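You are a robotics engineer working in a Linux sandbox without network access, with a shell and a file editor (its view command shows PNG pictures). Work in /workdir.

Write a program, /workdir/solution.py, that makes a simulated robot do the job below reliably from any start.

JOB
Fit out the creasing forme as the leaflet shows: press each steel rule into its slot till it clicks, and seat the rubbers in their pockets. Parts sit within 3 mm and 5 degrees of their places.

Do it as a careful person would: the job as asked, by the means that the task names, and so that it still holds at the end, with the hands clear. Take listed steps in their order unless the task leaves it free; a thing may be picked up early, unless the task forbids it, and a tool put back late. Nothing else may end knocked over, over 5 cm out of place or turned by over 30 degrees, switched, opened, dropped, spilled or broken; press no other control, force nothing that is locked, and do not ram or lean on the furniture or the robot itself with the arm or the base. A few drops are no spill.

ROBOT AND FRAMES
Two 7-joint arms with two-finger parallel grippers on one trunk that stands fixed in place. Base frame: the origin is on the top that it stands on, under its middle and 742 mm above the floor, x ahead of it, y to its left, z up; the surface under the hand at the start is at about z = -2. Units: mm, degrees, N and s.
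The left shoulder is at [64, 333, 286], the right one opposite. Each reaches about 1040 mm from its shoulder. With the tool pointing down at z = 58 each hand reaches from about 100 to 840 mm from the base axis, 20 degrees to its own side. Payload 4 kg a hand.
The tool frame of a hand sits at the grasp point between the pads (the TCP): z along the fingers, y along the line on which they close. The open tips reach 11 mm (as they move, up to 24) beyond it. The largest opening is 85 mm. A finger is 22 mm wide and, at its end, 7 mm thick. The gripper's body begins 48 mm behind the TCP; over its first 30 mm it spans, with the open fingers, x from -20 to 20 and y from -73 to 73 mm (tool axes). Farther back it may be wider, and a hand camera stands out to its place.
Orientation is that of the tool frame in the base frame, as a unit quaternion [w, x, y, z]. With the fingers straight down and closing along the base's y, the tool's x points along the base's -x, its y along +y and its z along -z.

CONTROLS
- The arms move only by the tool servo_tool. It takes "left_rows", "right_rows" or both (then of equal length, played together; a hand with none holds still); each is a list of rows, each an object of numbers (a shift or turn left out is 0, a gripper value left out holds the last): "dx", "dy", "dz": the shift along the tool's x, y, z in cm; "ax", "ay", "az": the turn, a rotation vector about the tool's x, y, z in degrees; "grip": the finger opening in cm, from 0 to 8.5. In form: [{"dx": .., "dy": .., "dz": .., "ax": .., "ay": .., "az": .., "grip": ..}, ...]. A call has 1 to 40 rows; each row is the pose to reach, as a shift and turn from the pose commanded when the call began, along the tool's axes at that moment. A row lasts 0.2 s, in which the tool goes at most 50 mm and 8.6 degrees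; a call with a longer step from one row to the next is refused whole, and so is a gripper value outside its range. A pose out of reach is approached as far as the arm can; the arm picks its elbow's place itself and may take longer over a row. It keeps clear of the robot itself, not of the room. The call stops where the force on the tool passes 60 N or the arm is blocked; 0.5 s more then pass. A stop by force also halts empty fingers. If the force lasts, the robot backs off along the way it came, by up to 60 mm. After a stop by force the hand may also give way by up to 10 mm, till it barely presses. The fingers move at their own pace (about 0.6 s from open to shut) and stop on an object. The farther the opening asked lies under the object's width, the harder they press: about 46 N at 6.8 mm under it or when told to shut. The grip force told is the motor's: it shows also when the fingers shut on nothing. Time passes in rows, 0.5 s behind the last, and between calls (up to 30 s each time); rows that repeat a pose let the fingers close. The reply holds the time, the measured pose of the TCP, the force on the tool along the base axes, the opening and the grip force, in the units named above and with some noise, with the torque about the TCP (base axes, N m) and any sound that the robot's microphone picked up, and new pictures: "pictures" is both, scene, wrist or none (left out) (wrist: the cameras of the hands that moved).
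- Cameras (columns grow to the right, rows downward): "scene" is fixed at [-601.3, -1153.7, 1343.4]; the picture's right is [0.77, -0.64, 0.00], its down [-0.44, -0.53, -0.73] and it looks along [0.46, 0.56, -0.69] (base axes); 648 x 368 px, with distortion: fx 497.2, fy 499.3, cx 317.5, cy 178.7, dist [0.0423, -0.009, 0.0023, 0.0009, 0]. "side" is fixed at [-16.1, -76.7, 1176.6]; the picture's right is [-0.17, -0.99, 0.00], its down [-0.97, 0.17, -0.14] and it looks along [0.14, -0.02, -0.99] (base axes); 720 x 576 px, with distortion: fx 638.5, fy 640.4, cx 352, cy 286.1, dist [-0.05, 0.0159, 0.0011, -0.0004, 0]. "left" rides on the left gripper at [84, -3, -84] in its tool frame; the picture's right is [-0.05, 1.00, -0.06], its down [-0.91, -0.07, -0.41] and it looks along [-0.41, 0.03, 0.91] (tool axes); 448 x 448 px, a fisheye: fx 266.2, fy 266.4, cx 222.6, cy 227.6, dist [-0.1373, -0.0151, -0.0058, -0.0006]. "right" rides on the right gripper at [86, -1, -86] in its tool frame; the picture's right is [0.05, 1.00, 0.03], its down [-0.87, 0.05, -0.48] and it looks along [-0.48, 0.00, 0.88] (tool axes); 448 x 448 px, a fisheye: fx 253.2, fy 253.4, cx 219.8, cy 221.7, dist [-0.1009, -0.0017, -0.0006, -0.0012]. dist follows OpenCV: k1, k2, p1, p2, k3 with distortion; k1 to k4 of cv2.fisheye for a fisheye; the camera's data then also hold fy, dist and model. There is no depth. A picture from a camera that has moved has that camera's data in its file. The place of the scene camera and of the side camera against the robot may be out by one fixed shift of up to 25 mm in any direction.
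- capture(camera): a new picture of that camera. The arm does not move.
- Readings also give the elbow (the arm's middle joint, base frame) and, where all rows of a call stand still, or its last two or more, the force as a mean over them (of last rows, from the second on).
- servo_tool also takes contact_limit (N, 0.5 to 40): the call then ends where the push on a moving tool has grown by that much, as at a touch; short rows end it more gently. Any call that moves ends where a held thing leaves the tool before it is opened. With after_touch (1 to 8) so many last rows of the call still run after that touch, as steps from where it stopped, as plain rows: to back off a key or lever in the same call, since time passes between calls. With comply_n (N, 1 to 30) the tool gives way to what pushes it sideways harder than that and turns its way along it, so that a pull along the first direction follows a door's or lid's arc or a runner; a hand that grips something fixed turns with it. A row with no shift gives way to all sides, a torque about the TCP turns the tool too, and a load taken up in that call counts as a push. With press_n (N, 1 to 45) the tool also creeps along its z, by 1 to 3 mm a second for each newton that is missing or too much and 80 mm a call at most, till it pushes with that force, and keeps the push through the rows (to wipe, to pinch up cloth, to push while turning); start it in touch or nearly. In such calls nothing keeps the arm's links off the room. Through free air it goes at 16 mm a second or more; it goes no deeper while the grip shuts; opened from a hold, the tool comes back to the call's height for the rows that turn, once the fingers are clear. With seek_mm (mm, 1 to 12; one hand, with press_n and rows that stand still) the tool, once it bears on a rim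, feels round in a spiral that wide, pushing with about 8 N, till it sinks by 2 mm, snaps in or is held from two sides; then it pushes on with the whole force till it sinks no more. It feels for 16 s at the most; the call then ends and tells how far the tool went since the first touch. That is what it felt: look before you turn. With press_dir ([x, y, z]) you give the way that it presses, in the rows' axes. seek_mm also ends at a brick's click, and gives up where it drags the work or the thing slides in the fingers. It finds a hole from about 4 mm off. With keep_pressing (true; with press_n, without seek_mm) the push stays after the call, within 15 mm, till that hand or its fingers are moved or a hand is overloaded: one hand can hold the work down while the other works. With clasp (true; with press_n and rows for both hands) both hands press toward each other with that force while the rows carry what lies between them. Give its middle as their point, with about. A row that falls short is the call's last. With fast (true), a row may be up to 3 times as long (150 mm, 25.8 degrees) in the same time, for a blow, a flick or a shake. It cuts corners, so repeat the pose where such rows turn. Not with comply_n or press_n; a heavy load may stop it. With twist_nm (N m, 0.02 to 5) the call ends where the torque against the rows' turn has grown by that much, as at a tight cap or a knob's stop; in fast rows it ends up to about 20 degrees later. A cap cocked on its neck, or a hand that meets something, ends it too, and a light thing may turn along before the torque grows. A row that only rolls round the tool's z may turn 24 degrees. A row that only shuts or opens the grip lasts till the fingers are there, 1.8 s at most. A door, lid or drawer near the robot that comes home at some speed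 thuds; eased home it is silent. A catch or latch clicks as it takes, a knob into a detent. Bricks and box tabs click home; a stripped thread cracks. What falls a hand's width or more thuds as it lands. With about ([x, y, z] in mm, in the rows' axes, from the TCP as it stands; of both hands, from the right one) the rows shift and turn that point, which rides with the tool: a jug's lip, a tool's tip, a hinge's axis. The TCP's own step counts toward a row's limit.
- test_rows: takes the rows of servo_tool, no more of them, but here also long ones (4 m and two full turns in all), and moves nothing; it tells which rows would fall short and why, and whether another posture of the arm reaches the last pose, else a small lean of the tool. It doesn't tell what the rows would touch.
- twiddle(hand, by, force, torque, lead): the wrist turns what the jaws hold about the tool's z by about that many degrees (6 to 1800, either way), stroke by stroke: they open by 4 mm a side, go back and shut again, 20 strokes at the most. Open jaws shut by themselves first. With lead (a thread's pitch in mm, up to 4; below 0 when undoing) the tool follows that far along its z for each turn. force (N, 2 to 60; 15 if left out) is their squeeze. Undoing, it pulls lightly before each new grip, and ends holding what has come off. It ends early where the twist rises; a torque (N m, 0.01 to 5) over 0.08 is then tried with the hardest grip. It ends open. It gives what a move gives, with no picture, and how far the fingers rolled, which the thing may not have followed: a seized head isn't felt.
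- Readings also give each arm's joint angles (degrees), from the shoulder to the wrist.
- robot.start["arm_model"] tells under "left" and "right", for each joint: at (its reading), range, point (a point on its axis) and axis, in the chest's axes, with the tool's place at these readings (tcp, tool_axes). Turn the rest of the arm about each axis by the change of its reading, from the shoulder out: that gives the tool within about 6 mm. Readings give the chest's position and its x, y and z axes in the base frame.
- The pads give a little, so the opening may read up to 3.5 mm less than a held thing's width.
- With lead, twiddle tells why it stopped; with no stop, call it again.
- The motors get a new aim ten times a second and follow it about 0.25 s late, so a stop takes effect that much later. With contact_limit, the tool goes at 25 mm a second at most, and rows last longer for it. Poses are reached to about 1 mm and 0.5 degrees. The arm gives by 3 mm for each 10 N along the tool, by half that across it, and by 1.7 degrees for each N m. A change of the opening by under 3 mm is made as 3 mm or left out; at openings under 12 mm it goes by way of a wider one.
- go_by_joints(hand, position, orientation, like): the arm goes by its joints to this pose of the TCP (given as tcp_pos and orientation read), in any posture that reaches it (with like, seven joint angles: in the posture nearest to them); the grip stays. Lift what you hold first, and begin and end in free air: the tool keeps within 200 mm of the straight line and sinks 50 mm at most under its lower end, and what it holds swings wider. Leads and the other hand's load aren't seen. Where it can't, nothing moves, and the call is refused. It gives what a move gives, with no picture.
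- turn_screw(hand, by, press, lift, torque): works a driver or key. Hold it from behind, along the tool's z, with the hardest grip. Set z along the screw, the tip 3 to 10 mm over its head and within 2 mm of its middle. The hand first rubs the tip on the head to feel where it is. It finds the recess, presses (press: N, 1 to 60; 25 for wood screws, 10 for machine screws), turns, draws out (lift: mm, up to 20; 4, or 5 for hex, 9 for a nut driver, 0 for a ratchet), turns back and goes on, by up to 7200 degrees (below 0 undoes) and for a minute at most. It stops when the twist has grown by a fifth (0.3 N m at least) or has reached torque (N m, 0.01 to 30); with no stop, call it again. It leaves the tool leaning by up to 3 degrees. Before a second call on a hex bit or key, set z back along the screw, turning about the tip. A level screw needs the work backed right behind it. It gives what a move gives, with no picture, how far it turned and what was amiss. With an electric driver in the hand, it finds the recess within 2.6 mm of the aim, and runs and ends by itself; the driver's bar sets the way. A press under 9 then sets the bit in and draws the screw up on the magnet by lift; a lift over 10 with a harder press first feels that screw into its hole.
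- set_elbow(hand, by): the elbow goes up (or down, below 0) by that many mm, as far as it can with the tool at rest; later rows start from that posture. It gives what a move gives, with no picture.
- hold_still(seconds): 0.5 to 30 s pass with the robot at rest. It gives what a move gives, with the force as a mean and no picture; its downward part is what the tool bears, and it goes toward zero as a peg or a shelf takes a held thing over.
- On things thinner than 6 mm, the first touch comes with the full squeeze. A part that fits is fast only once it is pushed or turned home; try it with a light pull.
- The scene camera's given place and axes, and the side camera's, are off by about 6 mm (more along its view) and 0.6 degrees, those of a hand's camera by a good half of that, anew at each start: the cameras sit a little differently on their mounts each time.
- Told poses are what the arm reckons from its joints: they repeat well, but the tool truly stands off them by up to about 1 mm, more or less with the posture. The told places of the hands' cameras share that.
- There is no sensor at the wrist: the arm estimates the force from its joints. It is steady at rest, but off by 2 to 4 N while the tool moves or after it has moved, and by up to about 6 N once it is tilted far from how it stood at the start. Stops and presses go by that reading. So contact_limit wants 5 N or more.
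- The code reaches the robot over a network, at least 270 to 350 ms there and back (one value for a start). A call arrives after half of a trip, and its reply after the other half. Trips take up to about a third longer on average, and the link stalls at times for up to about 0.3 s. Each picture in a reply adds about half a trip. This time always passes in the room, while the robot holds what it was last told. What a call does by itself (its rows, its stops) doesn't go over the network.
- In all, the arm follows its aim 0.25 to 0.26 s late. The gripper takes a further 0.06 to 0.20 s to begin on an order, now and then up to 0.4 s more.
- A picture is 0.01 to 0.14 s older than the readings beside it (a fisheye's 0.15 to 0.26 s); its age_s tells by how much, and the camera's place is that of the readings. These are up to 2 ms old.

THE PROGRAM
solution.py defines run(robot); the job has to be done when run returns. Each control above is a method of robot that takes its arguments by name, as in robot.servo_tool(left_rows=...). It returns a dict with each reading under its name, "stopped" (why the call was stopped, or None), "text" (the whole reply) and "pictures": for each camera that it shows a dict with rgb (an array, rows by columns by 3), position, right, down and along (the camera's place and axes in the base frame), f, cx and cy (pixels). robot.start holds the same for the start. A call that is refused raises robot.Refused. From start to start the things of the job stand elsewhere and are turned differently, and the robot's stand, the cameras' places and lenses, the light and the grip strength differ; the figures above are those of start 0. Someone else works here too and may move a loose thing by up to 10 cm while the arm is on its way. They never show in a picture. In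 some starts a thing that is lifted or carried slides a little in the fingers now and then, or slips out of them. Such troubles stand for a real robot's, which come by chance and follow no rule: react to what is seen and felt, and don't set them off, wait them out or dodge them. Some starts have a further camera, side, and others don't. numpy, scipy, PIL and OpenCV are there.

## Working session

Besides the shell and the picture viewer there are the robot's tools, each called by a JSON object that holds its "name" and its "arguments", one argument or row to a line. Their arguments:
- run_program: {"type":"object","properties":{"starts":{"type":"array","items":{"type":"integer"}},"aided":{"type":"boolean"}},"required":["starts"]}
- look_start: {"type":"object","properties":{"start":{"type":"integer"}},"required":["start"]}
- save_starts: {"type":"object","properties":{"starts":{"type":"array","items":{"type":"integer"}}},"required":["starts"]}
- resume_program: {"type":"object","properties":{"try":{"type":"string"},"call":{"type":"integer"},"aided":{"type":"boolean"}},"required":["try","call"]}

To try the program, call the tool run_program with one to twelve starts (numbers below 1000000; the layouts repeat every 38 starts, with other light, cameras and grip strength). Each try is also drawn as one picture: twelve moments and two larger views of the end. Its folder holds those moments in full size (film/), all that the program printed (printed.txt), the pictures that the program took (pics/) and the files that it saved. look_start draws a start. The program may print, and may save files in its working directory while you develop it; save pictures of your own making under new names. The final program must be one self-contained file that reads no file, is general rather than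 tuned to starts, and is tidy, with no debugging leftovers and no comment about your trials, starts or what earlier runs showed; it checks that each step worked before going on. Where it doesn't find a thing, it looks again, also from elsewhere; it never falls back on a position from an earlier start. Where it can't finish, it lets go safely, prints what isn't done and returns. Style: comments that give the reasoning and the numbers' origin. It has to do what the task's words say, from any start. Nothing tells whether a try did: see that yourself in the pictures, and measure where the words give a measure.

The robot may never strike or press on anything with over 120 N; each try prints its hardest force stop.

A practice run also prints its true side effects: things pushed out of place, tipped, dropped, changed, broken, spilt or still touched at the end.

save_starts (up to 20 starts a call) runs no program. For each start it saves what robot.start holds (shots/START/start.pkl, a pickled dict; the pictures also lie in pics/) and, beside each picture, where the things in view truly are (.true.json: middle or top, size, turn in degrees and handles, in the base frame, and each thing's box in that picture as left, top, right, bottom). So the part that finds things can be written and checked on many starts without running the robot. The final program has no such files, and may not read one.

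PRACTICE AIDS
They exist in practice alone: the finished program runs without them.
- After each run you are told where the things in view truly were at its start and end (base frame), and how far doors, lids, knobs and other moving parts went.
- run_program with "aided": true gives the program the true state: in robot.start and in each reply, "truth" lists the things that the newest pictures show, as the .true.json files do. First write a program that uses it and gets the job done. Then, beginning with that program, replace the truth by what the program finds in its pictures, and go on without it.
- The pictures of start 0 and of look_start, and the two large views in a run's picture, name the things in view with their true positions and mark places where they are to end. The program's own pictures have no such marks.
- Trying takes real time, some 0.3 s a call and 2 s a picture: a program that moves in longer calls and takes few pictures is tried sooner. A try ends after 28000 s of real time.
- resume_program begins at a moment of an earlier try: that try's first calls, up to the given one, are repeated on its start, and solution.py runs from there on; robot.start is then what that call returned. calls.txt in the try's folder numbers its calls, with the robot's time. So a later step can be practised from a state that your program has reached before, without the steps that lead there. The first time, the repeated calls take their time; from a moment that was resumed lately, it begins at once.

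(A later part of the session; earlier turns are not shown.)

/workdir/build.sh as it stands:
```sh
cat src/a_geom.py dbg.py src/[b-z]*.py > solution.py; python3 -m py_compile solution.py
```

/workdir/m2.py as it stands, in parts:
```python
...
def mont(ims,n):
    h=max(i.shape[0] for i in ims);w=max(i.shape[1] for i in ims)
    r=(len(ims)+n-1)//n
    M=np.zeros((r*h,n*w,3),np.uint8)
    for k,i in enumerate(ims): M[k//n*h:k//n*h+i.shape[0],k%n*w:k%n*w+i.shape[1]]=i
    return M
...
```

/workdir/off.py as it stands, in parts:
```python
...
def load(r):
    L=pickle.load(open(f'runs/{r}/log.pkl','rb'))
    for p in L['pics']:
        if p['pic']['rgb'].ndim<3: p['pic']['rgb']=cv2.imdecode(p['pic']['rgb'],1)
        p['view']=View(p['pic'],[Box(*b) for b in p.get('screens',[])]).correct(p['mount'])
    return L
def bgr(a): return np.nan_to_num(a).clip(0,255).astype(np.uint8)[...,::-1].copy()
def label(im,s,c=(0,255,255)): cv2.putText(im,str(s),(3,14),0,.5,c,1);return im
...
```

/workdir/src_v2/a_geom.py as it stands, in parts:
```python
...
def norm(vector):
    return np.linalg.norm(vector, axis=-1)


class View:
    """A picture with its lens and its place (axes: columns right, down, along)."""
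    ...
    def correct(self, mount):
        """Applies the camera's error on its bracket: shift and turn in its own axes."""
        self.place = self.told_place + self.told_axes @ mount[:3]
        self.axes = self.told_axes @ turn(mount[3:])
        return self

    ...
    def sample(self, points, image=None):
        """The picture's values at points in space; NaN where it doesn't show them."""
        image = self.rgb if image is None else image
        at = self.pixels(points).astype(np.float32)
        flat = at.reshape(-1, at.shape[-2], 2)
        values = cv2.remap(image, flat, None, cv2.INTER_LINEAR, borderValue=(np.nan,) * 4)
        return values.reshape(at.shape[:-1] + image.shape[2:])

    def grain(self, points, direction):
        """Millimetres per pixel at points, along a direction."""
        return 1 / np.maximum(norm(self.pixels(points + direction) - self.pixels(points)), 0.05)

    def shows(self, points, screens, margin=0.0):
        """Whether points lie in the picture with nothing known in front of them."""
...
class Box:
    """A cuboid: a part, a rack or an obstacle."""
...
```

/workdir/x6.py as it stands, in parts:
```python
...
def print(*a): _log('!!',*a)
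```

```bash
cd /workdir && cat src/c1_leaflet.py src/c2_parts.py src/c3_strays.py dbg.py
```

```text
# ---------------------------------------------------------------- the leaflet

# The leaflet leans back at 60 degrees behind the forme. At nominal size its face is 446 by 330,
# and its eight tan drawings lie at these places (to the right of its middle, and up the face).
DRAWINGS = np.array([(-160, 222), (-53, 207), (54, 205), (162, 207),
                     (-160, 64), (-53, 64), (55, 78), (162, 73)], float)


def warmth(rgb):
    """Above zero for wood and red rubber, below for the bluish bench, whatever the brightness."""
    return (rgb[..., 0] - rgb[..., 2]) / (rgb[..., 0] + rgb[..., 2] + 12)


def leaflet_points(forme, poses, spots):
    """Spots of the face for rows of poses: foot x, y and yaw in the forme's axes, and scale."""
    x, y, yaw, scale = np.moveaxis(poses, -1, 0)[..., None]
    level = x + 1j * y + scale * np.exp(1j * np.radians(yaw)) * (spots[:, 1] / 2 - 1j * spots[:, 0])
    points = np.stack([level.real, level.imag, scale * spots[:, 1] * np.sin(np.pi / 3)], -1)
    return forme.point(0, 0, -BOARD_THICKNESS) + points @ about_z(forme.yaw).T


def find_leaflet(views, forme):
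    """Boxes that fill out the leaflet's stand, or None; the first one is its face."""
    ring = np.array([(np.cos(a), np.sin(a)) for a in np.arange(6) * np.pi / 3])
    spots = (DRAWINGS[:, None] + np.vstack([ring * [18, 11], ring * [50, 42]])).reshape(-1, 2)
    maps = [(view, cv2.GaussianBlur(warmth(view.rgb), (0, 0), 1.5)) for view in views]

    def drawings_seen(poses):
        """A drawing counts by how much warmer it is than the paper all round it."""
        points, total = leaflet_points(forme, poses, spots), 0
        for view, warm in maps:
            values = view.sample(points, warm).reshape(len(poses), len(DRAWINGS), 2, -1)
            inner, outer = values[:, :, 0], values[:, :, 1]
            contrast = inner.mean(-1) - outer.mean(-1) - outer.std(-1) - inner.std(-1) / 2
            total += np.nan_to_num(contrast).clip(0, 0.3) / 0.15
        return np.sqrt(total).sum(1)
    guesses = np.random.default_rng(0).uniform([120, -170, -22, 0.8], [290, 170, 22, 1.2], (2500, 4))
    pose, seen = narrow_in(drawings_seen, guesses, [12, 12, 3, 0.04])
    debug("leaflet", pose, seen)
    if seen < 6:
        return None
    scale, level = pose[3], about_z(forme.yaw + pose[2])
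    foot, middle = leaflet_points(forme, pose, np.array([(0, 0), (0, 165)]))
    face = Box(middle + level @ [3, 0, 0], level @ turn([0, 30, 0]), [6, 446 * scale, 330 * scale])
    # Behind the face: the foot plate, 210 deep, and the ribs on it, as steps.
    steps = [((105, 0, 4), (210, 446, 8)), ((130, 0, 40), (160, 420, 80)),
             ((160, 0, 85), (100, 420, 170)), ((175, 0, 125), (50, 420, 250))]
    return [face] + [Box(foot + scale * level @ centre, level, scale * np.array(size))
                     for centre, size in steps]


# ---------------------------------------------------------------- racks and loose parts

# The two wooden racks at nominal size, and where the rules stand in them.
RACK_SIZE = {"long rack": (120, 140, 16), "mixed rack": (164, 144, 16)}
RACK_SLOTS = {"long rack": [("long", 0, y) for y in (-51, -17, 17, 51)],
              "mixed rack": [(kind, x, y) for kind, x in (("medium", 36), ("short", -50))
                             for y in (-54, -18, 18, 54)]}
RACK_FLOOR = 7.3  # height of a racked rule's foot over the bench


def tint(rgb, kind):
    """A hue measure that is highest on this kind of thing, and the brightness it was divided by."""
    red, green, blue = np.moveaxis(rgb, -1, 0)
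    own, other = {"red": (red, green), "green": (green, np.maximum(red, blue))}.get(kind, (red, blue))
    brightness = (own + other + 12) / (1.5 if kind == "green" else 1)  # the green is a dull one
    return np.stack([(own - other) / brightness, brightness], -1)


def outline(box, eye):
    """Points along the box's outline as seen from the eye, and the way out of it at each."""
    points, normals = [], []
    facing = box.local(eye)
    for k, s, t in itertools.product(range(3), (-1, 1), (-1, 1)):
        i, j = (k + 1) % 3, (k + 2) % 3
        if (s * facing[i] > box.size[i] / 2) == (t * facing[j] > box.size[j] / 2):
            continue
        out = s * box.size[i] / 2 * box.axes[:, i] + t * box.size[j] / 2 * box.axes[:, j]
        sight = box.centre + out - eye
        normal = np.cross(box.axes[:, k], sight / norm(sight))
        count = int(np.sqrt(box.size[k]) * norm(normal) * 1.5)
        for share in (np.arange(count) + 0.5) / max(count, 1) - 0.5:
            points.append(box.centre + out + 0.8 * share * box.size[k] * box.axes[:, k])
            normals.append(normal / norm(normal) * np.sign(normal @ out))
    return np.array(points), np.array(normals)


def outline_edges(view, colour, box, screens, reach):
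    """Finds a colour's edge within reach (mm) of a box's outline.

    Gives a row for each edge point, in pixels: how far a shift and a turn of the box move it, and
    how far out it was found. Also gives how many points should have been found.
    """
    points, normals = outline(box, view.place)
    grain = view.grain(points, normals)
    step = (reach + 2 * grain) / 20
    probes = points[:, None] + (np.arange(-20, 21) * step[:, None])[..., None] * normals[:, None]
    hue, brightness = np.moveaxis(np.nan_to_num(view.sample(probes, colour)), -1, 0)
    shown = brightness.all(1) & view.shows(points, screens, 0.7)
    index, slope = steepest(-hue)
    # The hue tells which edge it is, but leans to its darker side; the amount of colour doesn't.
    fine = steepest((hue[:, -4:].mean(1, keepdims=True) - hue) * brightness)[0]
    offset = (index - 20) * step + np.clip((fine - index) * step, -grain, grain)
    rows = np.c_[normals, np.radians(np.cross(points - box.centre, normals)), offset] / grain[:, None]
    return rows[shown & (slope * grain / step > 0.025)], max(shown.sum(), 0.6 * len(shown))


def fit_outline(views, box, screens=(), reaches=(7, 4, 2, 2), loose=False):
    """Shifts and turns a box until its outline lies on its colour's edge in all pictures.

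    Only a loose box may also rise and tilt. Gives the box and the share of its outline that fits.
    """
    colours, found = [tint(view.rgb, box.kind) for view in views], 0.0
    for reach in reaches:
        rows, expected = zip(*(outline_edges(view, colour, box, screens, reach)
                               for view, colour in zip(views, colours)))
        rows = np.vstack(rows)
        if len(rows) < 0.4 * sum(expected):
            return box, 0.0

        def misses(x):
            """Blur moves all of a colour edge outwards or inwards alike: the last unknown."""
            return rows[:, 6] - rows[:, :6] @ x[:6] - x[6]
        change = robust_fit(misses, np.r_[reach * np.array([1, 1, loose, 3 * loose, 3 * loose, 3]), 0.2])
        box = Box(box.centre + change[:3], turn(change[3:6]) @ box.axes, box.size, box.kind)
        found = (abs(misses(change)) < 0.8).sum() / sum(expected)
    box.bloat = change[6]  # debug
    return box, found * (abs(change[6]) < 1.3)


def racked_rules(rack):
    """The rules of a full rack."""
    scale = rack.size[2] / RACK_SIZE[rack.kind][2]
    height = RACK_FLOOR + (SIZE["long"][2] - RACK_SIZE[rack.kind][2]) / 2
    return [Box(rack.centre + scale * rack.axes @ [x, y, height], rack.axes,
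                scale * np.array(SIZE[kind]), kind) for kind, x, y in RACK_SLOTS[rack.kind]]


def patch_box(points, forme, size, kind):
    """A box of a nominal size on the bench, lengthwise in the rectangle round a patch."""
    (x, y), sides, angle = cv2.minAreaRect(points[:, :2].astype(np.float32))
    size = forme.scale * np.array(size)
    axes = about_z(angle + 90 * (sides[0] < sides[1]))
    return Box([x, y, forme.table + size[2] / 2], axes, size, kind)


def lines_between(view, rack):
    """How much shows where only the medium rules' slots reach: tells the mixed rack's ends apart."""
    rows = [y for kind, _, y in RACK_SLOTS["mixed rack"] if kind == "medium"]
    spots = np.array([[(x, y + side, 8) for x in range(8, 28, 3) for y in rows] for side in (0, -12, 12)])
    red = np.nan_to_num(view.sample(rack.centre + rack.size[2] / 16 * spots @ rack.axes.T))[..., 0]
    return np.mean(abs(np.log((red[0] + 5) / (red[1:].mean(0) + 5))))


def spot_racks(view, forme, screens):
    """The racks that a picture shows, each with the share of its outline that was found."""
    grid = plan_grid(forme.table + 11, 2.5)
    mask = view.sample(grid, cv2.GaussianBlur(warmth(view.rgb), (0, 0), 0.8)) > 0.17
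    mask[mask] = view.shows(grid[mask], screens, 3)
    # Filling covers the rules; opening drops a rubber that touches the rack.
    mask = ndimage.binary_fill_holes(ndimage.binary_closing(mask)).astype(np.uint8)
    mask = cv2.morphologyEx(mask, cv2.MORPH_OPEN, cv2.getStructuringElement(cv2.MORPH_ELLIPSE, (17, 17)))
    found = []
    for points in blobs(mask, grid, 1700, 6000):
        rack, share = max((fit_outline([view], patch_box(points, forme, size, kind).moved(0, yaw), screens)
                           for kind, size in RACK_SIZE.items() for yaw in (0, 90)), key=lambda fit: fit[1])
        if share > 0.75:
            found.append((max(rack, rack.moved(0, 180), key=lambda box: lines_between(view, box)), share))
    return found


def rubber_patches(view, forme, kind, screens):
    """A first guess at a rubber on the bench for each patch of its colour that isn't screened."""
    grid = plan_grid(forme.table + 11, 2.5)
    hue = np.nan_to_num(view.sample(grid, cv2.GaussianBlur(tint(view.rgb, kind)[..., 0], (0, 0), 0.8)))
    ground = cv2.morphologyEx(hue, cv2.MORPH_OPEN, np.ones((17, 17)))
    peak = cv2.dilate(hue, np.ones((7, 7)))
    mask = (2 * hue > peak + ground) & (peak - ground > 0.13) & (peak > (0.27 if kind == "red" else 0.1))
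    mask[mask] = view.shows(grid[mask], screens)
    return [patch_box(points, forme, SIZE[kind], kind) for points in blobs(mask, grid, 30, 500)]


def spot_rubbers(view, forme, screens):
    """The rubbers that stand on the bench, each with the share of its outline that was found."""
    fits = [fit_outline([view], guess, screens) for kind in RUBBERS
            for guess in rubber_patches(view, forme, kind, screens)]
    return [(rubber, share) for rubber, share in fits if share > 0.65]


# ---------------------------------------------------------------- parts that have fallen

PLATE_SEEN, EDGE_SEEN = 0.4, 0.22  # scores that part a rule's face and its edge from mere clutter


def fallen_rubbers(views, forme, kind, screens, known):
    """Rubbers other than the known ones, however they lie; the first view is from above."""
    found = []
    for guess in rubber_patches(views[0], forme, kind, known):
        sight = views[0].place - guess.centre
        starts = [Box(guess.centre + rise * sight / sight[2], guess.axes @ turn(swing), guess.size, kind)
                  for rise in (0, 9, 18) for swing in ([0, 0, 0], [60, 0, 0], [120, 0, 0], [0, 90, 0])]
        rubber, share = max((fit_outline(views, start, screens, (8, 6, 4, 2, 2), True) for start in starts),
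                            key=lambda fit: fit[1])
        debug("fallen rubber", rubber.centre, rubber.axes[2], share)
        if share > 0.6:
            found.append(rubber.levelled())
    return found


def is_home(rubber, home):
    """Whether a rubber is seen within 2 mm and 4 degrees of its place; too low it can't be."""
    x, y, z = rubber.centre - home.centre
    askew = np.degrees(np.arccos(abs(np.diag(home.axes.T @ rubber.axes)).min().clip(0, 1)))
    if norm(rubber.centre - home.centre) < 8: debug("SEATED", home.local(rubber.centre), askew)
    return np.hypot(x, y) < 2 and z < 2 and askew < 4


def shades(view):
    """Brightness and two hues on scales where light doesn't matter; hue counts more than shadow."""
    red, green, blue = np.moveaxis(np.log(cv2.GaussianBlur(view.rgb, (0, 0), 0.8) + 15), -1, 0)
    return np.stack([(red + green + blue) / 6, red - blue, 2 * green - red - blue], -1)


def face_axes(poses):
    """A flat rule's pose is the middle of its upper face, its yaw and two tilts."""
    return Rotation.from_euler("ZYX", poses[..., 3:], degrees=True).as_matrix()


def plate_score(views, size, gap):
    """Rates poses by how well they frame an even grey rectangle, looking a gap (mm) to each side.

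    Steel mirrors the room, so it has no colour of its own; on the bench it's only a little duller.
    """
    length, _, width = size
    spots = []
    for out, across, sign in itertools.product((-gap, gap), (False, True), (1, -1)):
        for share in (-0.36, -0.14, 0.14, 0.36):  # none at the long rule's notch
            spots.append((share * length, sign * (width / 2 + out), 0) if across
                         else (sign * (length / 2 + out), share * width, 0))
    images = [shades(view) for view in views]

    def score(poses):
        points, total = poses[:, None, :3] + np.array(spots) @ face_axes(poses).swapaxes(1, 2), 0
        for view, image in zip(views, images):
            inner, outer = np.split(view.sample(points, image), 2, axis=1)
            own = inner.mean(1, keepdims=True)
            contrast = norm(outer - inner) / (norm(inner - own).mean(1, keepdims=True) + 0.02)
            sides = (contrast / (contrast + 2)).reshape(-1, 4, 4).mean(2)
            grey = (own[:, 0, 1] < 0.25) & (abs(own[:, 0, 2]) < 0.3)
            total += np.nan_to_num(grey * (sides.mean(1) + sides.min(1)) / 2)
        return total / len(views)
    return score


def fit_plate(views, kind, size, guesses, loose):
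    """The flat rule near the best of some poses, and its score."""
    spread = np.array([2, 2, 3 * loose, 4, 5 * loose, 10 * loose])
    pose = narrow_in(plate_score(views, size, 3.5), guesses, spread, 100)[0]
    pose, score = narrow_in(plate_score(views, size, 1.6), pose[None], spread / 2, 40)
    debug("plate", pose, score)
    axes = face_axes(pose)
    # The notch marks a long rule's foot. The others look alike both ways, so that is left to trial.
    spots = pose[:3] + np.array([(0, 7, 0), (0, -7, 0), (13, 0, 0), (-13, 0, 0)]) @ axes.T
    colours = np.array([view.sample(spots, shades(view)) for view in views])
    odd = np.nansum(norm(colours[:, :2] - colours[:, 2:].mean(1, keepdims=True)), 0)
    foot_first = turn([90 if odd[0] > odd[1] else -90, 0, 0])
    return Box(pose[:3] - axes[:, 2], axes @ foot_first, size, kind).levelled(), score


def glints(view, known):
    """Thin, bright, grey lines, apart from the known rules: an upper edge mirrors the lamps."""
    soft = cv2.GaussianBlur(view.rgb, (0, 0), 0.7)
    disc = cv2.getStructuringElement(cv2.MORPH_ELLIPSE, (9, 9))
    lines = cv2.morphologyEx(np.log(soft + 15), cv2.MORPH_TOPHAT, disc).max(-1) * (warmth(soft) < 0.15)
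    for rule in known:
        edge = rule.centre + np.linspace([-0.5, 0, 0.5], [0.5, 0, 0.5], 20) * rule.size @ rule.axes.T
        cv2.polylines(lines, [np.int32(view.pixels(edge[view.pixels(edge)[:, 0] > 0]).round())], False, 0, 5)
    return lines / (lines + 0.25)


def edge_score(views, images, length, blur):
    """Rates poses by how well a glint runs along them in every view and ends where they do."""
    spots = np.r_[np.linspace(-1, 1, 9) * (length / 2 - 1.5), np.array([-1, 1]) * (length / 2 + 1.5 * blur)]
    images = [blur * cv2.GaussianBlur(image, (0, 0), 0.7 * blur) for image in images]

    def score(poses):
        points = poses[:, None, :3] + spots[:, None] * face_axes(poses)[:, None, :, 0]
        seen = np.nan_to_num([view.sample(points, image) for view, image in zip(views, images)])
        seen = np.sort(seen[..., :9])[..., 1:6].mean(-1) - seen[..., 9:].max(-1) / 2
        return (seen.mean(0) + seen.min(0)) / 2
    return score


def fit_edge(views, kind, size, guesses, loose, known=()):
    """The upright rule whose upper edge is near the best of some poses, and its score."""
    spread, images = np.array([2, 2, 3 * loose, 3, 3 * loose, 0]), [glints(view, known) for view in views]
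    pose = narrow_in(edge_score(views, images, size[0], 5), guesses, spread, 100)[0]
    pose, score = narrow_in(edge_score(views, images, size[0], 1), pose[None], spread / 2, 40)
    debug("edge", pose, score)
    axes = face_axes(pose)
    return Box(pose[:3] - axes[:, 2] * size[2] / 2, axes, size, kind).levelled(), score


def fallen_rule(views, forme, kind, near, known, slots):
    """The rule that lies, leans or stands within 13 cm of a spot, on anything there; or None.

    It isn't one of the known ones, and it may well have dropped into one of the slots.
    """
    guesses = np.random.default_rng(0).uniform([-130, -130, 0, 0, 0, 0], [130, 130, 30, 180, 0, 0], (150000, 6))
    guesses[:, :3] += [*near[:2], forme.table]
    rule, score = fit_plate(views, kind, forme.size(kind), guesses, True)
    if score > PLATE_SEEN:
        return rule
    guesses = np.vstack([guesses + [0, 0, 17, 0, 0, 0]] + [(*box.centre[:2], box.top, box.yaw, 0, 0) for box in slots])
    rule, score = fit_edge(views, kind, forme.size(kind), guesses, True, known)
    plausible = 15 < rule.top - forme.table < 50 and norm((rule.centre - near)[:2]) < 120
    return rule if score > EDGE_SEEN and plausible else None


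def refit(view, thing, screens):
    """A rack or loose part where one picture shows it, close to its known place; else None."""
    lying = thing.resting()
    if thing.kind not in RULES:
        seen, share = fit_outline([view], thing, screens)
        debug("SEEN", seen.centre - thing.centre, seen.yaw - thing.yaw, share, getattr(seen, "bloat", 0))
        return seen if share > 0.55 else None
    top = lying.centre + lying.axes[:, 2] * lying.size[2] / 2
    pose = np.r_[top, Rotation.from_matrix(lying.axes).as_euler("ZYX", True)]
    fit, enough = (fit_edge, EDGE_SEEN) if lying.size[2] > lying.size[1] else (fit_plate, PLATE_SEEN)
    seen, score = fit([view], thing.kind, thing.size, pose[None], False)
    return thing.moved(seen.centre - thing.centre, wrap(seen.yaw - thing.yaw, 180)) if score > enough else None
import pickle as _pk, time as _time, inspect as _insp, sys as _sys
np.set_printoptions(precision=2,suppress=True,linewidth=200)
_PICS=[];_N=[-2]
import builtins as _b,os as _os
_LOG=None if _os.environ.get('OFFLINE') else open('log.txt','w')
def _log(*a): _b.print(*a,file=_LOG,flush=True)
def print(*a):
    _log(*(('!!',) if _LOG else ()),*a)
    if _LOG: _b.print(*a)
def debug(*a): _log('#',*a)
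def _who():
    f=_sys._getframe(2);o=[]
    while f and len(o)<3:
        if f.f_code.co_name not in('note','play','look','<module>','run','<listcomp>','_run_code','_run_module_as_main'): o.append(f.f_code.co_name)
        f=f.f_back
    return '<'.join(o)
def debug_reply(arm,r):
    _N[0]+=1
    _log(' ',_N[0],r['clock'],arm.side[0],_who(),arm.position,'y%.1f t%.0f'%(yaw_of(arm.axes[:,0]),np.degrees(np.arccos(min(1,-arm.axes[2,2])))),'g',arm.opening,round(r[arm.side+'_grip_force']),'F',np.round(r[arm.side+'_ft_force']).astype(int),(r['stopped'] or '')[:70],r.get('heard') or '')
def debug_picture(arm,r):
    _N[0]+=1
    p=dict(r['pictures'][arm.side]);p['rgb']=cv2.imencode('.png',p['rgb'])[1];T=r.get('truth')
    _PICS.append(dict(screens=[_bx(b) for b in hand_boxes(arm.position,arm.axes,arm.opening)],side=arm.side,pic=p,mount=arm.mount.copy(),who=_who(),position=arm.position,axes=arm.axes,opening=arm.opening,forme=None if arm.forme is None else arm.forme.pose,truth=T,call=_N[0]))
    s=''
    for t in T or []:
        d=(np.array(t['centre'])-arm.position)@arm.axes
        if norm(d-[0,0,24])<30: s+=' HELD %s %s yaw %.0f tilt %s'%(t['name'][:5],d,wrap(t['yaw']-yaw_of(arm.axes[:,0]),90),t['tilt'])
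    _log(' ',_N[0],'picture',len(_PICS)-1,_who(),s)
def debug_dump(robot): _pk.dump(dict(pics=_PICS,start=robot.start),open('log.pkl','wb'))
_STATES={}
def _bx(b): return (b.centre,b.axes,b.size,b.kind)
def _state(c): return dict(arms={s:(a.mount,a.forme and a.forme.pose,a.parked) for s,a in c.arms.items()},forme=c.forme.pose,leaflet=[_bx(b) for b in c.leaflet],sighted=[(_bx(b),v) for b,v in c.sighted.items()],emptied=set(c.emptied),filled={k:_bx(b) for k,b in c.filled.items()})
def debug_state(c): _STATES[_N[0]]=_state(c);_log('# STATE',_N[0])
def debug_dump(robot): _pk.dump(dict(pics=_PICS,start=robot.start,states=_STATES),open('log.pkl','wb'))
def debug_restore(c,S):
    for s,(m,f,p) in S['arms'].items(): a=c.arms[s];a.mount=m;a.forme=None if f is None else Forme(f);a.parked=bool(abs(a.joints-PARKED).max()<10)
    c.forme=Forme(S['forme']);c.leaflet=[Box(*b) for b in S['leaflet']];c.sighted={Box(*b):v for b,v in S['sighted']};c.emptied=set(S['emptied']);c.filled={k:Box(*b) for k,b in S['filled'].items()}
```

```bash
cd /workdir && cat src/d_kin.py; cat x6.py; cat xb.sh lg.py sm.py; ls runs | tail -20
```

```text
# ---------------------------------------------------------------- the arms

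# Link lengths and joint ranges as robot.start["arm_model"] gives them. The right arm is the
# mirror image of the left, so one set of formulae serves both.
SHOULDER = np.array([60.0, 330.0, 285.5])
UPPER_ARM, FOREARM, WRIST_TO_TCP = 420.8, 314.3, 309.4
SHOULDER_OFFSET, ELBOW_OFFSET = 11.8, -12.8
JOINT_MAX = np.array([175.0, 126, 175, 145, 175, 117, 175])
JOINT_MIN = np.array([-175.0, -126, -175, 2, -175, -117, -175])
MIRROR = {"left": np.eye(3), "right": np.diag([1.0, -1.0, 1.0])}
OTHER = {"left": "right", "right": "left"}
FINGERS_DOWN = np.diag([1.0, -1.0, -1.0])


def tool_axes(yaw, pitch=0.0, roll=0.0):
    """Fingers down with the camera's side facing yaw; pitch leans the wrist away from it."""
    return about_z(yaw) @ FINGERS_DOWN @ turn([roll, 0, 0]) @ turn([0, pitch, 0])


def tip_reach(opening):
    """How far the tips lie beyond the TCP: a 57 mm swing link gives the stated 24 and 11 mm."""
    return 57 * np.sqrt(1 - (opening / 114 - 0.103) ** 2) - 32.7


def tips_at(point, yaw, pitch=0.0, roll=0.0, opening=0.0):
    """The tool pose that brings the fingers' ends down to a point; a leaning one dips a corner."""
    corner = -11 * np.sign(pitch)
    middle = corner * min(1.0, abs(pitch) / 40) ** 2  # of the lowest 8 mm of the pad
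    axes = tool_axes(yaw, pitch, roll)
    lift = (middle - corner) * np.sin(np.radians(pitch))
    return point + lift * UP - axes @ [middle, 0, tip_reach(opening)], axes


def joint_turns(axis, angles):
    """Rotation matrices about y (1) or z (2) for an array of angles."""
    i, j = (axis + 1) % 3, (axis + 2) % 3
    out = np.zeros(np.shape(angles) + (3, 3))
    out[..., axis, axis] = 1
    out[..., i, i] = out[..., j, j] = np.cos(np.radians(angles))
    out[..., j, i] = np.sin(np.radians(angles))
    out[..., i, j] = -out[..., j, i]
    return out


def forward(side, joints):
    """Elbow, wrist, TCP and tool axes for rows of joint angles."""
    q = np.moveaxis(np.asarray(joints, float), -1, 0)
    upper = joint_turns(2, -q[0]) @ joint_turns(1, q[1])
    fore = upper @ joint_turns(2, q[2]) @ joint_turns(1, q[3])
    tool = fore @ joint_turns(2, q[4]) @ joint_turns(1, q[5]) @ joint_turns(2, q[6] + 180)
    elbow = SHOULDER + upper @ [0, SHOULDER_OFFSET, UPPER_ARM]
    wrist = elbow + fore @ [0, ELBOW_OFFSET, FOREARM]
    tcp = wrist + WRIST_TO_TCP * tool[..., 2]
    mirror = MIRROR[side]
    return elbow @ mirror, wrist @ mirror, tcp @ mirror, mirror @ tool @ mirror


def aim(frames, direction, sign):
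    """The turns about z and then y that bring the z of frames onto a direction."""
    x, y, z = np.einsum("nij,ni->jn", frames, direction)
    swing = np.degrees(np.arctan2(sign * y, sign * x))
    bend = sign * np.degrees(np.arctan2(np.hypot(x, y), z))
    return swing, bend, frames @ joint_turns(2, swing) @ joint_turns(1, bend)


# Every posture is an elbow swivel (0 is straight up) with a choice of shoulder and wrist side.
SWIVEL, SHOULDER_SIDE, WRIST_SIDE = np.array(list(itertools.product(
    (-65, -50, -35, -22, -10, 10, 22, 35, 50, 65), (1, -1), (1, -1))), float).T


def postures(side, position, axes):
    """Joint angles for a tool pose, one row for each posture; ranges aren't checked here."""
    mirror = MIRROR[side]
    tool = np.broadcast_to(mirror @ axes @ mirror, (len(SWIVEL), 3, 3))
    goal = (position - WRIST_TO_TCP * axes[:, 2]) @ mirror - SHOULDER
    swivel = np.radians(SWIVEL)[:, None]
    span = np.broadcast_to(goal, (len(SWIVEL), 3))
    for _ in range(3):  # The links' small sideways offsets are taken up by iteration.
        length = norm(span)[:, None]
        way = span / length
        across = np.cross(UP, way)
        across /= norm(across)[:, None] + 1e-9
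        cos = np.clip((UPPER_ARM ** 2 + length ** 2 - FOREARM ** 2) / (2 * UPPER_ARM * length), -1, 1)
        out = np.cos(swivel) * np.cross(way, across) + np.sin(swivel) * across
        elbow = UPPER_ARM * (cos * way + np.sqrt(1 - cos ** 2) * out)
        q1, q2, upper = aim(np.broadcast_to(np.eye(3), tool.shape), elbow, SHOULDER_SIDE)
        q3, q4, fore = aim(upper, span - elbow, 1)
        span = goal - SHOULDER_OFFSET * upper[..., 1] - ELBOW_OFFSET * fore[..., 1]
    q5, q6, hand = aim(fore, tool[..., 2], WRIST_SIDE)
    q7 = aim(hand, tool[..., 0], -1)[0]
    return np.stack([-q1, q2, q3, q4, q5, q6, q7], -1)


def joint_room(joints):
    """Degrees left to each joint's nearer end; a nearly straight elbow counts as at its end."""
    return np.minimum(JOINT_MAX - joints, joints - JOINT_MIN - [0, 0, 0, 12, 0, 0, 0])
_put=Job.put;_fill=Job.fill_a_seat;_last=[None];TRIES=12
def _test_put(self,arm,grip):
    key=len(self.cell.filled)
    if key!=_last[0]:
        _last[0]=key;rng=np.random.default_rng(int(abs(self.cell.forme.yaw*10))+key)
        goal=easiest_seat(self.cell,arm,grip,arm.joints)[1];C=arm.route(goal);t=rng.uniform(0.03,1)
        n=[abs(b-a).max() for a,b in zip(C,C[1:])];left=t*sum(n)
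        for a,b,k in zip(C,C[1:],n):
            if k>1 and left>0: arm.leg(a,a+(b-a)*min(1,left/k))
            left-=k
        arm.grip(arm.opening+10)
        raise Trouble('TEST drop')
    _put(self,arm,grip);debug('TEST ok',grip.kind)
def _test_fill(self,kind):
    try: _fill(self,kind)
    except Trouble as e:
        debug('TEST FAILED',kind,e);c=self.cell;self.let_go()
        if kind in RULES:
            for b in [b for b in c.sighted if b.kind==kind]: del c.sighted[b]
        for s in c.free_seats(kind): c.filled[s]=Box([0,0,-999],np.eye(3),[1,1,1])
Job.put=_test_put;Job.fill_a_seat=_test_fill
def print(*a): _log('!!',*a)
cat src/a_geom.py dbg.py src/[b-z]*.py state.py $1 > solution.py; python3 -m py_compile solution.py
import sys,re
# lg.py run from to [filter]
r=sys.argv[1];a,b=int(sys.argv[2]),int(sys.argv[3]);flt=sys.argv[4] if sys.argv[4:] else None;n=0
for l in open(f'runs/{r}/log.txt'):
    m=re.match(r'\s+(-?\d+) ',l)
    if m: n=int(m.group(1))
    if not a<=n<=b or l.startswith('# route 0 0 0') or l.startswith('# STATE'): continue
    if flt and not re.search(flt,l): continue
    l=re.sub(r'\s+',' ',l).replace('[ ','[').replace(' ]',']').replace('<fit_one','').replace('<do_step','').replace('<fill_a_seat','').replace('<fit_all','')
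    l=re.sub(r'stopped( in row \d+)? \(\w+ hand\):','STOP',l);l=re.sub(r'STOP the force on the tool changed.*','TOUCH',l)
    if m: l=re.sub(r'^ (\d+) [\d.]+ ',r'\1 ',l)
    elif flt: l='%d %s'%(n,l)
    print(l.strip()[:150])
import sys,re
# one-line history of setbacks
AB={'TEST drop':'DROP','a part slipped as it was lifted':'slip','the fingers missed a part':'miss','the other hand missed a rule':'homiss',"a part isn't where it was":'notthere','the hand met something on its way':'met',"a rule doesn't click, so it is taken to be upside down":'noclick','the arm was stopped on its way':'stopped',"a part didn't get into its seat":'noseat',"a rubber wasn't felt to sink into its pocket":'nosink'}
for r in sys.argv[1:]:
    n=0;o=[]
    for l in open(f'runs/{r}/log.txt'):
        m=re.match(r'\s+(-?\d+) ',l)
        if m: n=int(m.group(1))
        if l.startswith('!!'):
            m=re.match(r'!! Setback with a (\w+) \w+: (.*)',l)
            if m: s=AB.get(m.group(2),m.group(2));o.append(('\n  %s '%m.group(1) if s=='DROP' else '')+'%d:%s'%(n,s))
            else: o.append('%d:%s'%(n,l[3:].strip()))
        elif l.startswith('# TEST'): o.append('%d:%s'%(n,l[7:].strip()[:50]))
        elif re.match('# (DRAG|REFUSED|OTHER)',l): o.append('%d:%s'%(n,l.split()[1].lower()))
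    print(r,' '.join(o))
022_start10
023_start1
023_start6
023_start8
023_start9
024_start0
024_start11
024_start12
024_start13
024_start3
024_start6
024_start8
024_start9
025_start11
026_start11
026_start14
026_start16
026_start8
027_start11
028_start11
```

```bash
cd /workdir && sh build.sh && rm -rf src_v3 && cp -r src src_v3 && ls runs/024_start6 && python3 lg.py 024_start6 355 375; nproc; free -g
```

```text
calls.txt
film
film.png
log.pkl
log.txt
pics
printed.txt
solution.py
355 r move<settle<take [469.5 204.3 42.5] y76.4 t0 g 23.2 0 F [0 0 -2]
356 r move<settle<take [469.1 204.1 25.9] y76.2 t0 g 23.2 0 F [-1 -1 -3]
357 r grip<take [469.1 204.1 26.2] y76.4 t0 g 10.8 27 F [-1 -1 -3]
358 r move<take [469.2 203.6 39.9] y76.4 t0 g 10.8 27 F [-1 0 -1]
359 r move<take [469.6 204. 86.7] y76.4 t0 g 10.8 26 F [1 0 -2]
360 r go_by_joints<leg<travel [360. 40.4 100.2] y89.5 t0 g 10.8 26 F [0 -2 1]
361 picture 50 put HELD eject [-0.4 -0.06 22.2] yaw -1 tilt 0
# SEAT (74, 84, 90) [-0.06 0.08 -0.]
362 r move<settle<put [359.6 40.1 48.8] y89.5 t0 g 10.8 27 F [1 -1 -1]
363 r move<touch<put [360.3 40.5 42.7] y89.4 t0 g 10.8 27 F [0 0 -2] TOUCH
364 r press<put [358.6 39.2 40.2] y89.3 t1 g 10.8 26 F [12 1 6]
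# SHORT green 2.455366648315973 -0.044633351684026934 [-1.16 -1.73 0.04]
365 r press<put [358.6 39.2 40.2] y89.3 t1 g 10.8 27 F [11 -1 12]
366 r press<ease<put [358.5 39.2 40.2] y89.3 t1 g 10.8 26 F [13 1 3]
367 r grip<put [358.6 39.2 40.2] y89.4 t2 g 16.1 0 F [1 -1 -1]
368 r move<put [349.5 37. 50.2] y89.8 t0 g 16.1 1 F [0 0 -1]
369 r move<put [360.1 41.2 100.6] y89.4 t0 g 16.1 0 F [0 -1 -2]
# PLAN green left [100.92 -191.6 3.03] [0. 0. 1.] 0 90 0 [0. 0. 21.54] 45.74538224390219
# route 0.5 0 0 20
370 r go_by_joints<leg<travel [365.1 -0.7 291.1] y86.1 t8 g 16.1 0 F [-1 -1 -2]
371 r go_by_joints<leg<leg [475. -442.7 370.] y3.4 t5 g 16.1 0 F [-1 -1 -2]
372 r go_by_joints<leg<leg [156.3 -712.9 453.2] y-76.2 t0 g 16.1 0 F [1 0 -2]
373 l grip<take [156.6 713. 453.2] y75.7 t0 g 46.0 1 F [1 0 -1]
374 l go_by_joints<leg<leg [424.5 601.3 366.8] y6.4 t2 g 46.0 0 F [0 -1 0]
375 l go_by_joints<leg<leg [555.5 302.7 272.3] y-63.7 t3 g 46.0 0 F [0 0 0]
2
               total        used        free      shared  buff/cache   available
Mem:               3           0           3           0           0           3
Swap:              0           0           0
```

View /workdir/start0/pics/000_side.png

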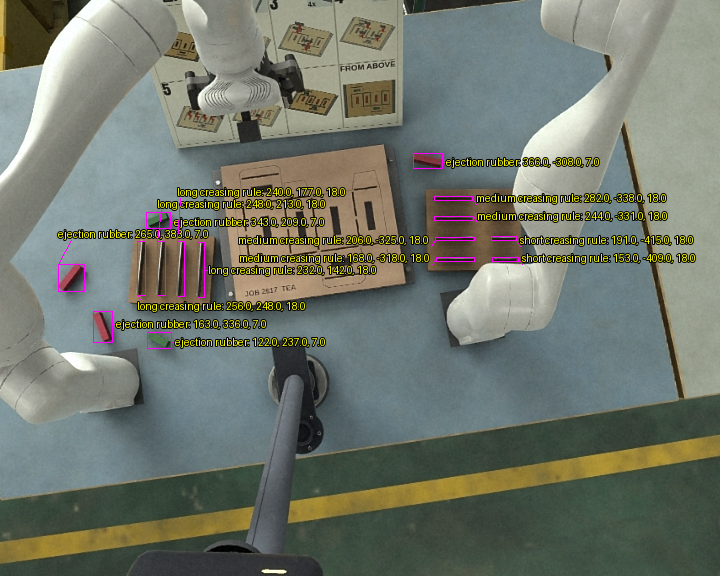

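```bash
cd /workdir && cat off.py; cat t_leaf2.py | head -30; ls shots | tr '\n' ' '
```

```text
import os,glob
os.environ['OFFLINE']='1'
exec(open('src/a_geom.py').read());exec(open('dbg.py').read())
for _f in sorted(glob.glob('src/[b-z]*.py')): exec(compile(open(_f).read(),_f,'exec'))
from lib import start,truth,mont,pickle
import time,sys
def load(r):
    L=pickle.load(open(f'runs/{r}/log.pkl','rb'))
    for p in L['pics']:
        if p['pic']['rgb'].ndim<3: p['pic']['rgb']=cv2.imdecode(p['pic']['rgb'],1)
        p['view']=View(p['pic'],[Box(*b) for b in p.get('screens',[])]).correct(p['mount'])
    return L
def bgr(a): return np.nan_to_num(a).clip(0,255).astype(np.uint8)[...,::-1].copy()
def label(im,s,c=(0,255,255)): cv2.putText(im,str(s),(3,14),0,.5,c,1);return im
def draw_box(im,v,b,c=(0,255,255),z=1,o=(0,0)):
    for k in range(3):
        for s in itertools.product((-1,1),repeat=2):
            t=np.linspace(-1,1,12);P=np.zeros((12,3));P[:,k]=t;P[:,(k+1)%3]=s[0];P[:,(k+2)%3]=s[1]
            px=v.pixels(b.centre+(P*b.size/2)@b.axes.T);px=px[px[:,0]>-900]
            if len(px)>1: cv2.polylines(im,[np.int32(((px-o+.5)*z-.5)*16)],False,c,1,cv2.LINE_AA,4)
def cal(r):
    L=load(r);out={}
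    for side in MIRROR:
        P=[p for p in L['pics'] if p['side']==side]
        if not P: continue
        if P[-1]['forme'] is not None: out[side]=P[-1]['mount'],Forme(P[-1]['forme'])
        else:
            V=[View(p['pic']) for p in P]
            f=max([(len(f.measure(v,1.5)[0]),k,f) for k,v in enumerate(V) for f in [spot_forme(v)] if f])[2]
            out[side]=calibrate(V,f,8)
    for p in L['pics']:
        p['view']=View(p['pic'],[Box(*b) for b in p.get('screens',[])]).correct(out[p['side']][0]);p['f']=out[p['side']][1]
    return L
def kind_of(t):
    n=t['name']
    for k in RULES:
        if n.startswith(k): return k
    if n.startswith('ej'): return 'red' if max(t['size'])>43 else 'green'
def true_parts(T,s):
    out=[]
    for t in T:
        k=kind_of(t)
        if k: out.append(Box(t['centre'],about_z(t['yaw']+(90 if k in('long','red') else 0)),s*np.array(SIZE[k]),k))
    return out
def true_racks(parts,f):
    out=[];s=f.scale
    P=[p for p in parts if p.kind=='long']
    if len(P)==4: out.append(Box(np.r_[np.mean([p.centre for p in P],0)[:2],f.table+8*s],P[0].axes,s*np.array(RACK_SIZE['long rack']),'long rack'))
    P=[p for p in parts if p.kind=='medium'];Q=[p for p in parts if p.kind=='short']
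    if len(P)==4 and Q:
        c=np.mean([p.centre for p in P],0);ax=P[0].axes
        if (Q[0].centre-c)@ax[:,0]>0: ax=about_z(180)@ax
        out.append(Box(np.r_[(c-36*s*ax[:,0])[:2],f.table+8*s],ax,s*np.array(RACK_SIZE['mixed rack']),'mixed rack'))
    return out
def cases():
    C=pickle.load(open('cases.pkl','rb'))
    for c in C.values():
        for p in c['pics']:
            if p['pic']['rgb'].ndim<3: p['pic']['rgb']=cv2.imdecode(p['pic']['rgb'],1)
        c['f']=Forme(c['pics'][0]['forme'])
    return C
def cviews(c): return [View(p['pic'],[Box(*b) for b in p['screens']]).correct(p['mount']) for p in c['pics']]
def cspot(c):
    p=c['pics'][0];return p['position']+p['axes']@(np.array([84,0,-84])+(220 if c['kind'] in RULES else 200)*np.array([-0.26,0,0.97]))
from off import *
ims=[]
for r in ['009_start2','009_start4','010_start10','010_start5','010_start19','010_start26']:
    L=cal(r);P=L['pics'][:7];B=find_leaflet([p['view'] for p in P],P[0]['f'])
    for k in (0,2):
        v=P[k]['view'];im=bgr(v.rgb)
        for b in B: draw_box(im,v,b,(255,0,255))
        ims.append(im)
cv2.imwrite('v/a.png',mont(ims,4))
0 1 10 11 12 13 14 15 16 17 18 19 2 20 21 22 23 24 25 26 27 3 38 39 4 40 42 5 52 6 7 78 8 9 
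```

```bash
cd /workdir && cat > t_order.py <<'E'
from off import *
ims=[]
for r in sys.argv[1:]:
    L=pickle.load(open(f'runs/{r}/log.pkl','rb'));S=next(iter(L['states'].values()));face=Box(*S['leaflet'][0])
    v,u=np.meshgrid(np.linspace(.5,-.5,330),np.linspace(.5,-.5,446),indexing='ij')
    P=face.centre+(np.stack([0*u-.5,u,v],-1)*face.size)@face.axes.T
    best=None
    for p in L['pics'][:60]:
        p['pic']['rgb']=cv2.imdecode(p['pic']['rgb'],1)
        w=View(p['pic'],[Box(*b) for b in p['screens']]).correct(p['mount'])
        Q=P[::20,::20];sh=w.shows(Q,[]);sc=sh.mean()**4/np.mean(w.grain(Q,face.axes[:,1])*w.grain(Q,face.axes[:,2]),where=sh) if sh.any() else 0
        if best is None or sc>best[0]: best=sc,w
    ims.append(label(bgr(best[1].sample(P)),r,(0,0,255)))
cv2.imwrite('v/a.png',mont(ims,3))
E
python3 t_order.py 024_start0 024_start3 024_start6 024_start8 024_start9 024_start11 024_start12 024_start13 026_start14
```

```text
(no output)
```

View /workdir/v/a.png

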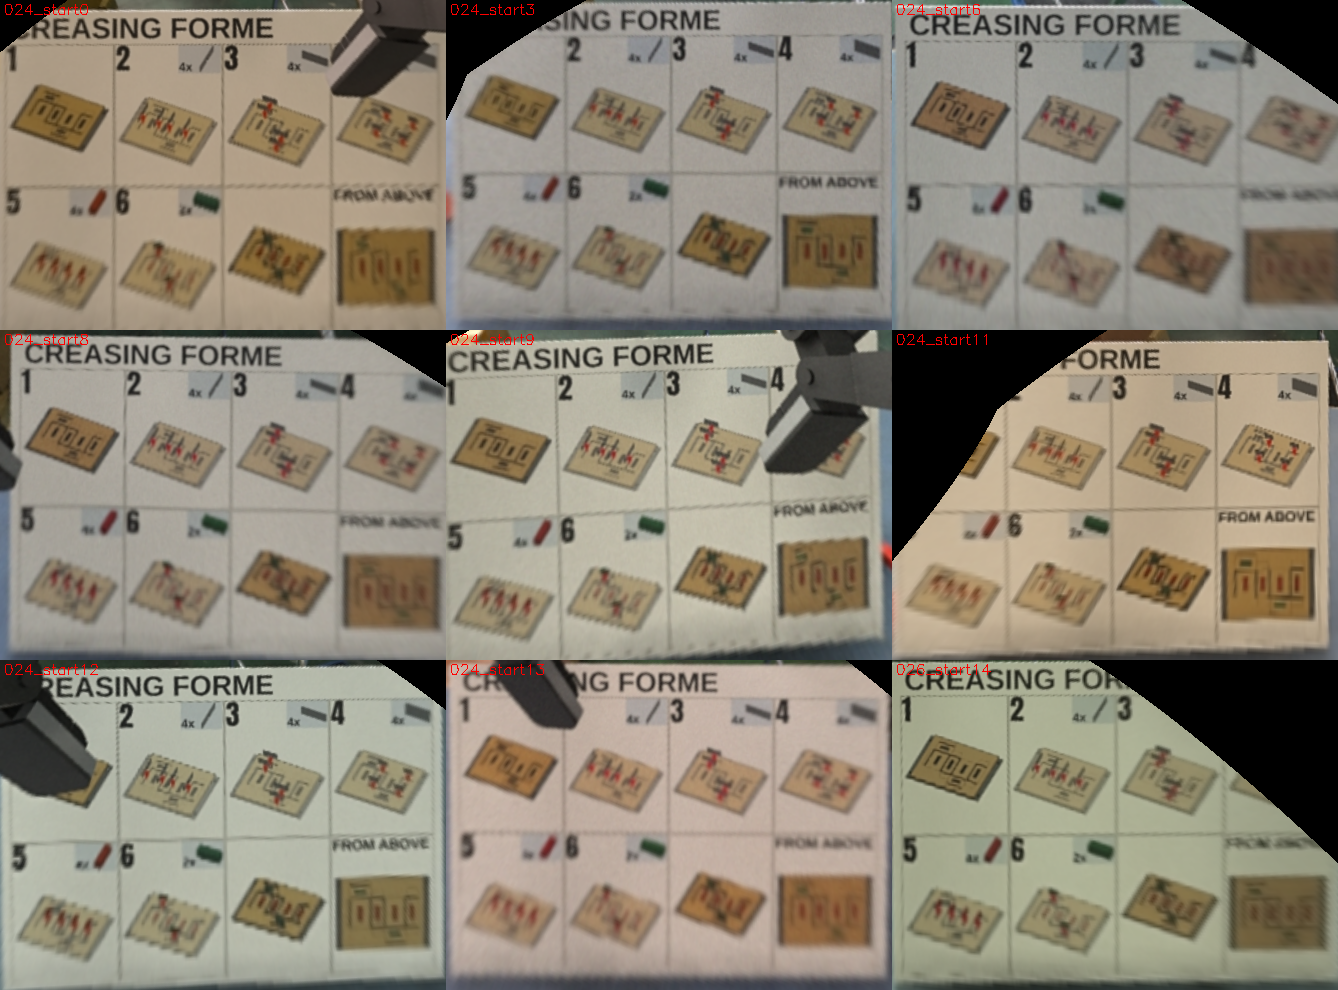

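```bash
cd /workdir && cat > t_wind.py <<'E'
import re,glob,numpy as np,sys
np.set_printoptions(precision=1,suppress=True,linewidth=200)
def rows(f):
    for l in open(f):
        m=re.match(r'\s+(-?\d+) [\d.]+ (\w) (\S+) \[(.*?)\] y(\S+) t(\S+) g (\S+) (\S+) F \[(.*?)\](.*)',l)
        if m: yield dict(n=int(m[1]),who=m[3],p=np.array(m[4].split(),float),t=float(m[6]),g=float(m[7]),F=np.array(m[9].split(),float),rest=m[10])
if __name__=='__main__':
  out=[]
  for f in sorted(sum([glob.glob(f'runs/{r}*/log.txt') for r in sys.argv[1:]],[])):
    R=list(rows(f))
    for a,b,c in zip(R,R[1:],R[2:]):
        if re.match('grip<(put|release)',b['who']) and re.match('move<(put|release)',c['who']):
            d=c['p']-b['p']-[0,0,15];out.append((np.linalg.norm(d[:2]),f[5:16],b['n'],a['g'],a['F'],b['F'],b['p']-a['p'],d))
  out.sort(key=lambda o:-o[0]);print(len(out),np.percentile([o[0] for o in out],[50,75,90,95,99]))
  for o in out[:22]+out[22::30]: print(*o[1:])
E
python3 t_wind.py 024 026; sed -n 364,370p runs/024_start6/calls.txt | cut -c1-400
```

```text
190 [0.5 0.8 2.9 4.8 9.5]
024_start0/ 417 12.5 [  1. -15.   2.] [ 1. -2. -1.] [-0.1  0.   0. ] [-0.1 10.3 -5.4]
026_start16 2659 12.8 [-1. 14.  2.] [-1. -1.  2.] [ 0.   0.1 -0.1] [ -1.5 -10.1  -2.3]
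024_start6/ 367 10.8 [13.  1.  3.] [ 1. -1. -1.] [0.1 0.  0. ] [-9.1 -2.2 -5. ]
026_start8/ 1012 11.2 [4. 9. 2.] [1. 1. 0.] [-0.1  0.  -0.1] [-2.4 -6.2 -3.4]
026_start11 1712 11.2 [6. 9. 3.] [1. 2. 0.] [-0.1  0.  -0.3] [-2.6 -5.9 -0.5]
024_start0/ 363 52.1 [2. 7. 4.] [-2.  0. -1.] [ 0.  -0.1  0. ] [-2.9 -4.5 -2.5]
026_start16 2062 2.0 [ 1. -3.  4.] [-2.  2.  1.] [ 0.3 -0.1  0. ] [-2.3  4.8 -2.6]
026_start16 1879 2.4 [ 3. -3.  2.] [-1.  2.  0.] [ 0.1  0.  -0.1] [-4.2  3.  -2.4]
026_start11 1541 2.0 [3. 5. 4.] [ 3.  0. -3.] [ 0.   0.  -0.1] [-0.2 -5.1 -5.6]
026_start14 2114 2.1 [2. 4. 5.] [-2.  1.  3.] [0.  0.  0.2] [-3.8 -3.2 -3.9]
026_start11 1149 2.0 [ 2. -3.  3.] [-1.  0.  0.] [0.1 0.  0.3] [-3.   3.5 -2.1]
026_start11 1319 2.0 [4. 6. 3.] [-1.  1. -2.] [ 0.1  0.2 -0.1] [-2.8 -3.2 -5.6]
026_start8/ 476 1.9 [ 2. -6.  3.] [-1. -2.  2.] [ 0.1  0.  -0.1] [-2.1  3.1 -1.4]
026_start16 2942 38.0 [5. 1. 3.] [1. 0. 1.] [ 0.1 -0.1 -0.1] [-3.5 -1.1 -0.8]
024_start0/ 343 12.5 [2. 1. 3.] [-2. -1. -1.] [0. 0. 0.] [-3.  -2.1 -2.3]
026_start16 1991 2.0 [-2. -1.  4.] [-3.  1.  1.] [-0.1  0.  -0.1] [-3.2  1.7 -3. ]
024_start13 394 32.8 [ 1. -6.  3.] [ 1. -2. -1.] [0. 0. 0.] [-0.9  3.5 -2.1]
026_start14 1978 2.1 [ 5. -7.  4.] [ 1. -3.  2.] [0.  0.  0.3] [-2.8  2.  -2.9]
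026_start16 1762 2.0 [ 2. -1.  4.] [-2.  2.  1.] [0.1 0.  0. ] [-2.1  2.1 -1.4]
026_start16 1211 2.4 [ 1. -1.  4.] [-3.  0.  1.] [0. 0. 0.] [-2.8  0.9 -1.7]
026_start8/ 931 48.0 [ 4. -5.  1.] [ 3. -1. -2.] [ 0.   0.1 -0.1] [-1.1  2.7 -1.6]
026_start11 1005 2.0 [ 4. -3.  3.] [0. 0. 0.] [ 0.1  0.  -0.1] [-1.9  1.8 -1.3]
024_start12 310 11.7 [3. 2. 3.] [ 0. -1. -1.] [0. 0. 0.] [-2.1 -0.5 -1.2]
026_start14 2042 2.1 [-3.  1.  3.] [-2.  2.  1.] [-1.   0.5 -1.8] [ 0.5 -0.6  0.6]
024_start3/ 363 12.5 [ 0. -1.  2.] [1. 0. 1.] [-0.3  0.2 -0.9] [-0.3 -0.5 -0.8]
024_start3/ 203 1.9 [ 0. -1.  4.] [-1.  0.  2.] [-0.1  0.2 -0.5] [-0.4  0.2 -0.6]
024_start13 153 2.0 [ 1. -2.  2.] [0. 0. 0.] [-0.6  0.2 -1.5] [ 0.2 -0.3  0.1]
026_start14 316 2.1 [-1.  1.  1.] [0. 0. 1.] [-0.6  0.4  0.2] [-0.2  0.   0. ]
364 833.6 s servo_tool
365 835.4 s servo_tool
366 837.2 s servo_tool
367 839.0 s servo_tool
368 840.6 s servo_tool
369 842.7 s servo_tool
370 845.6 s go_by_joints
```

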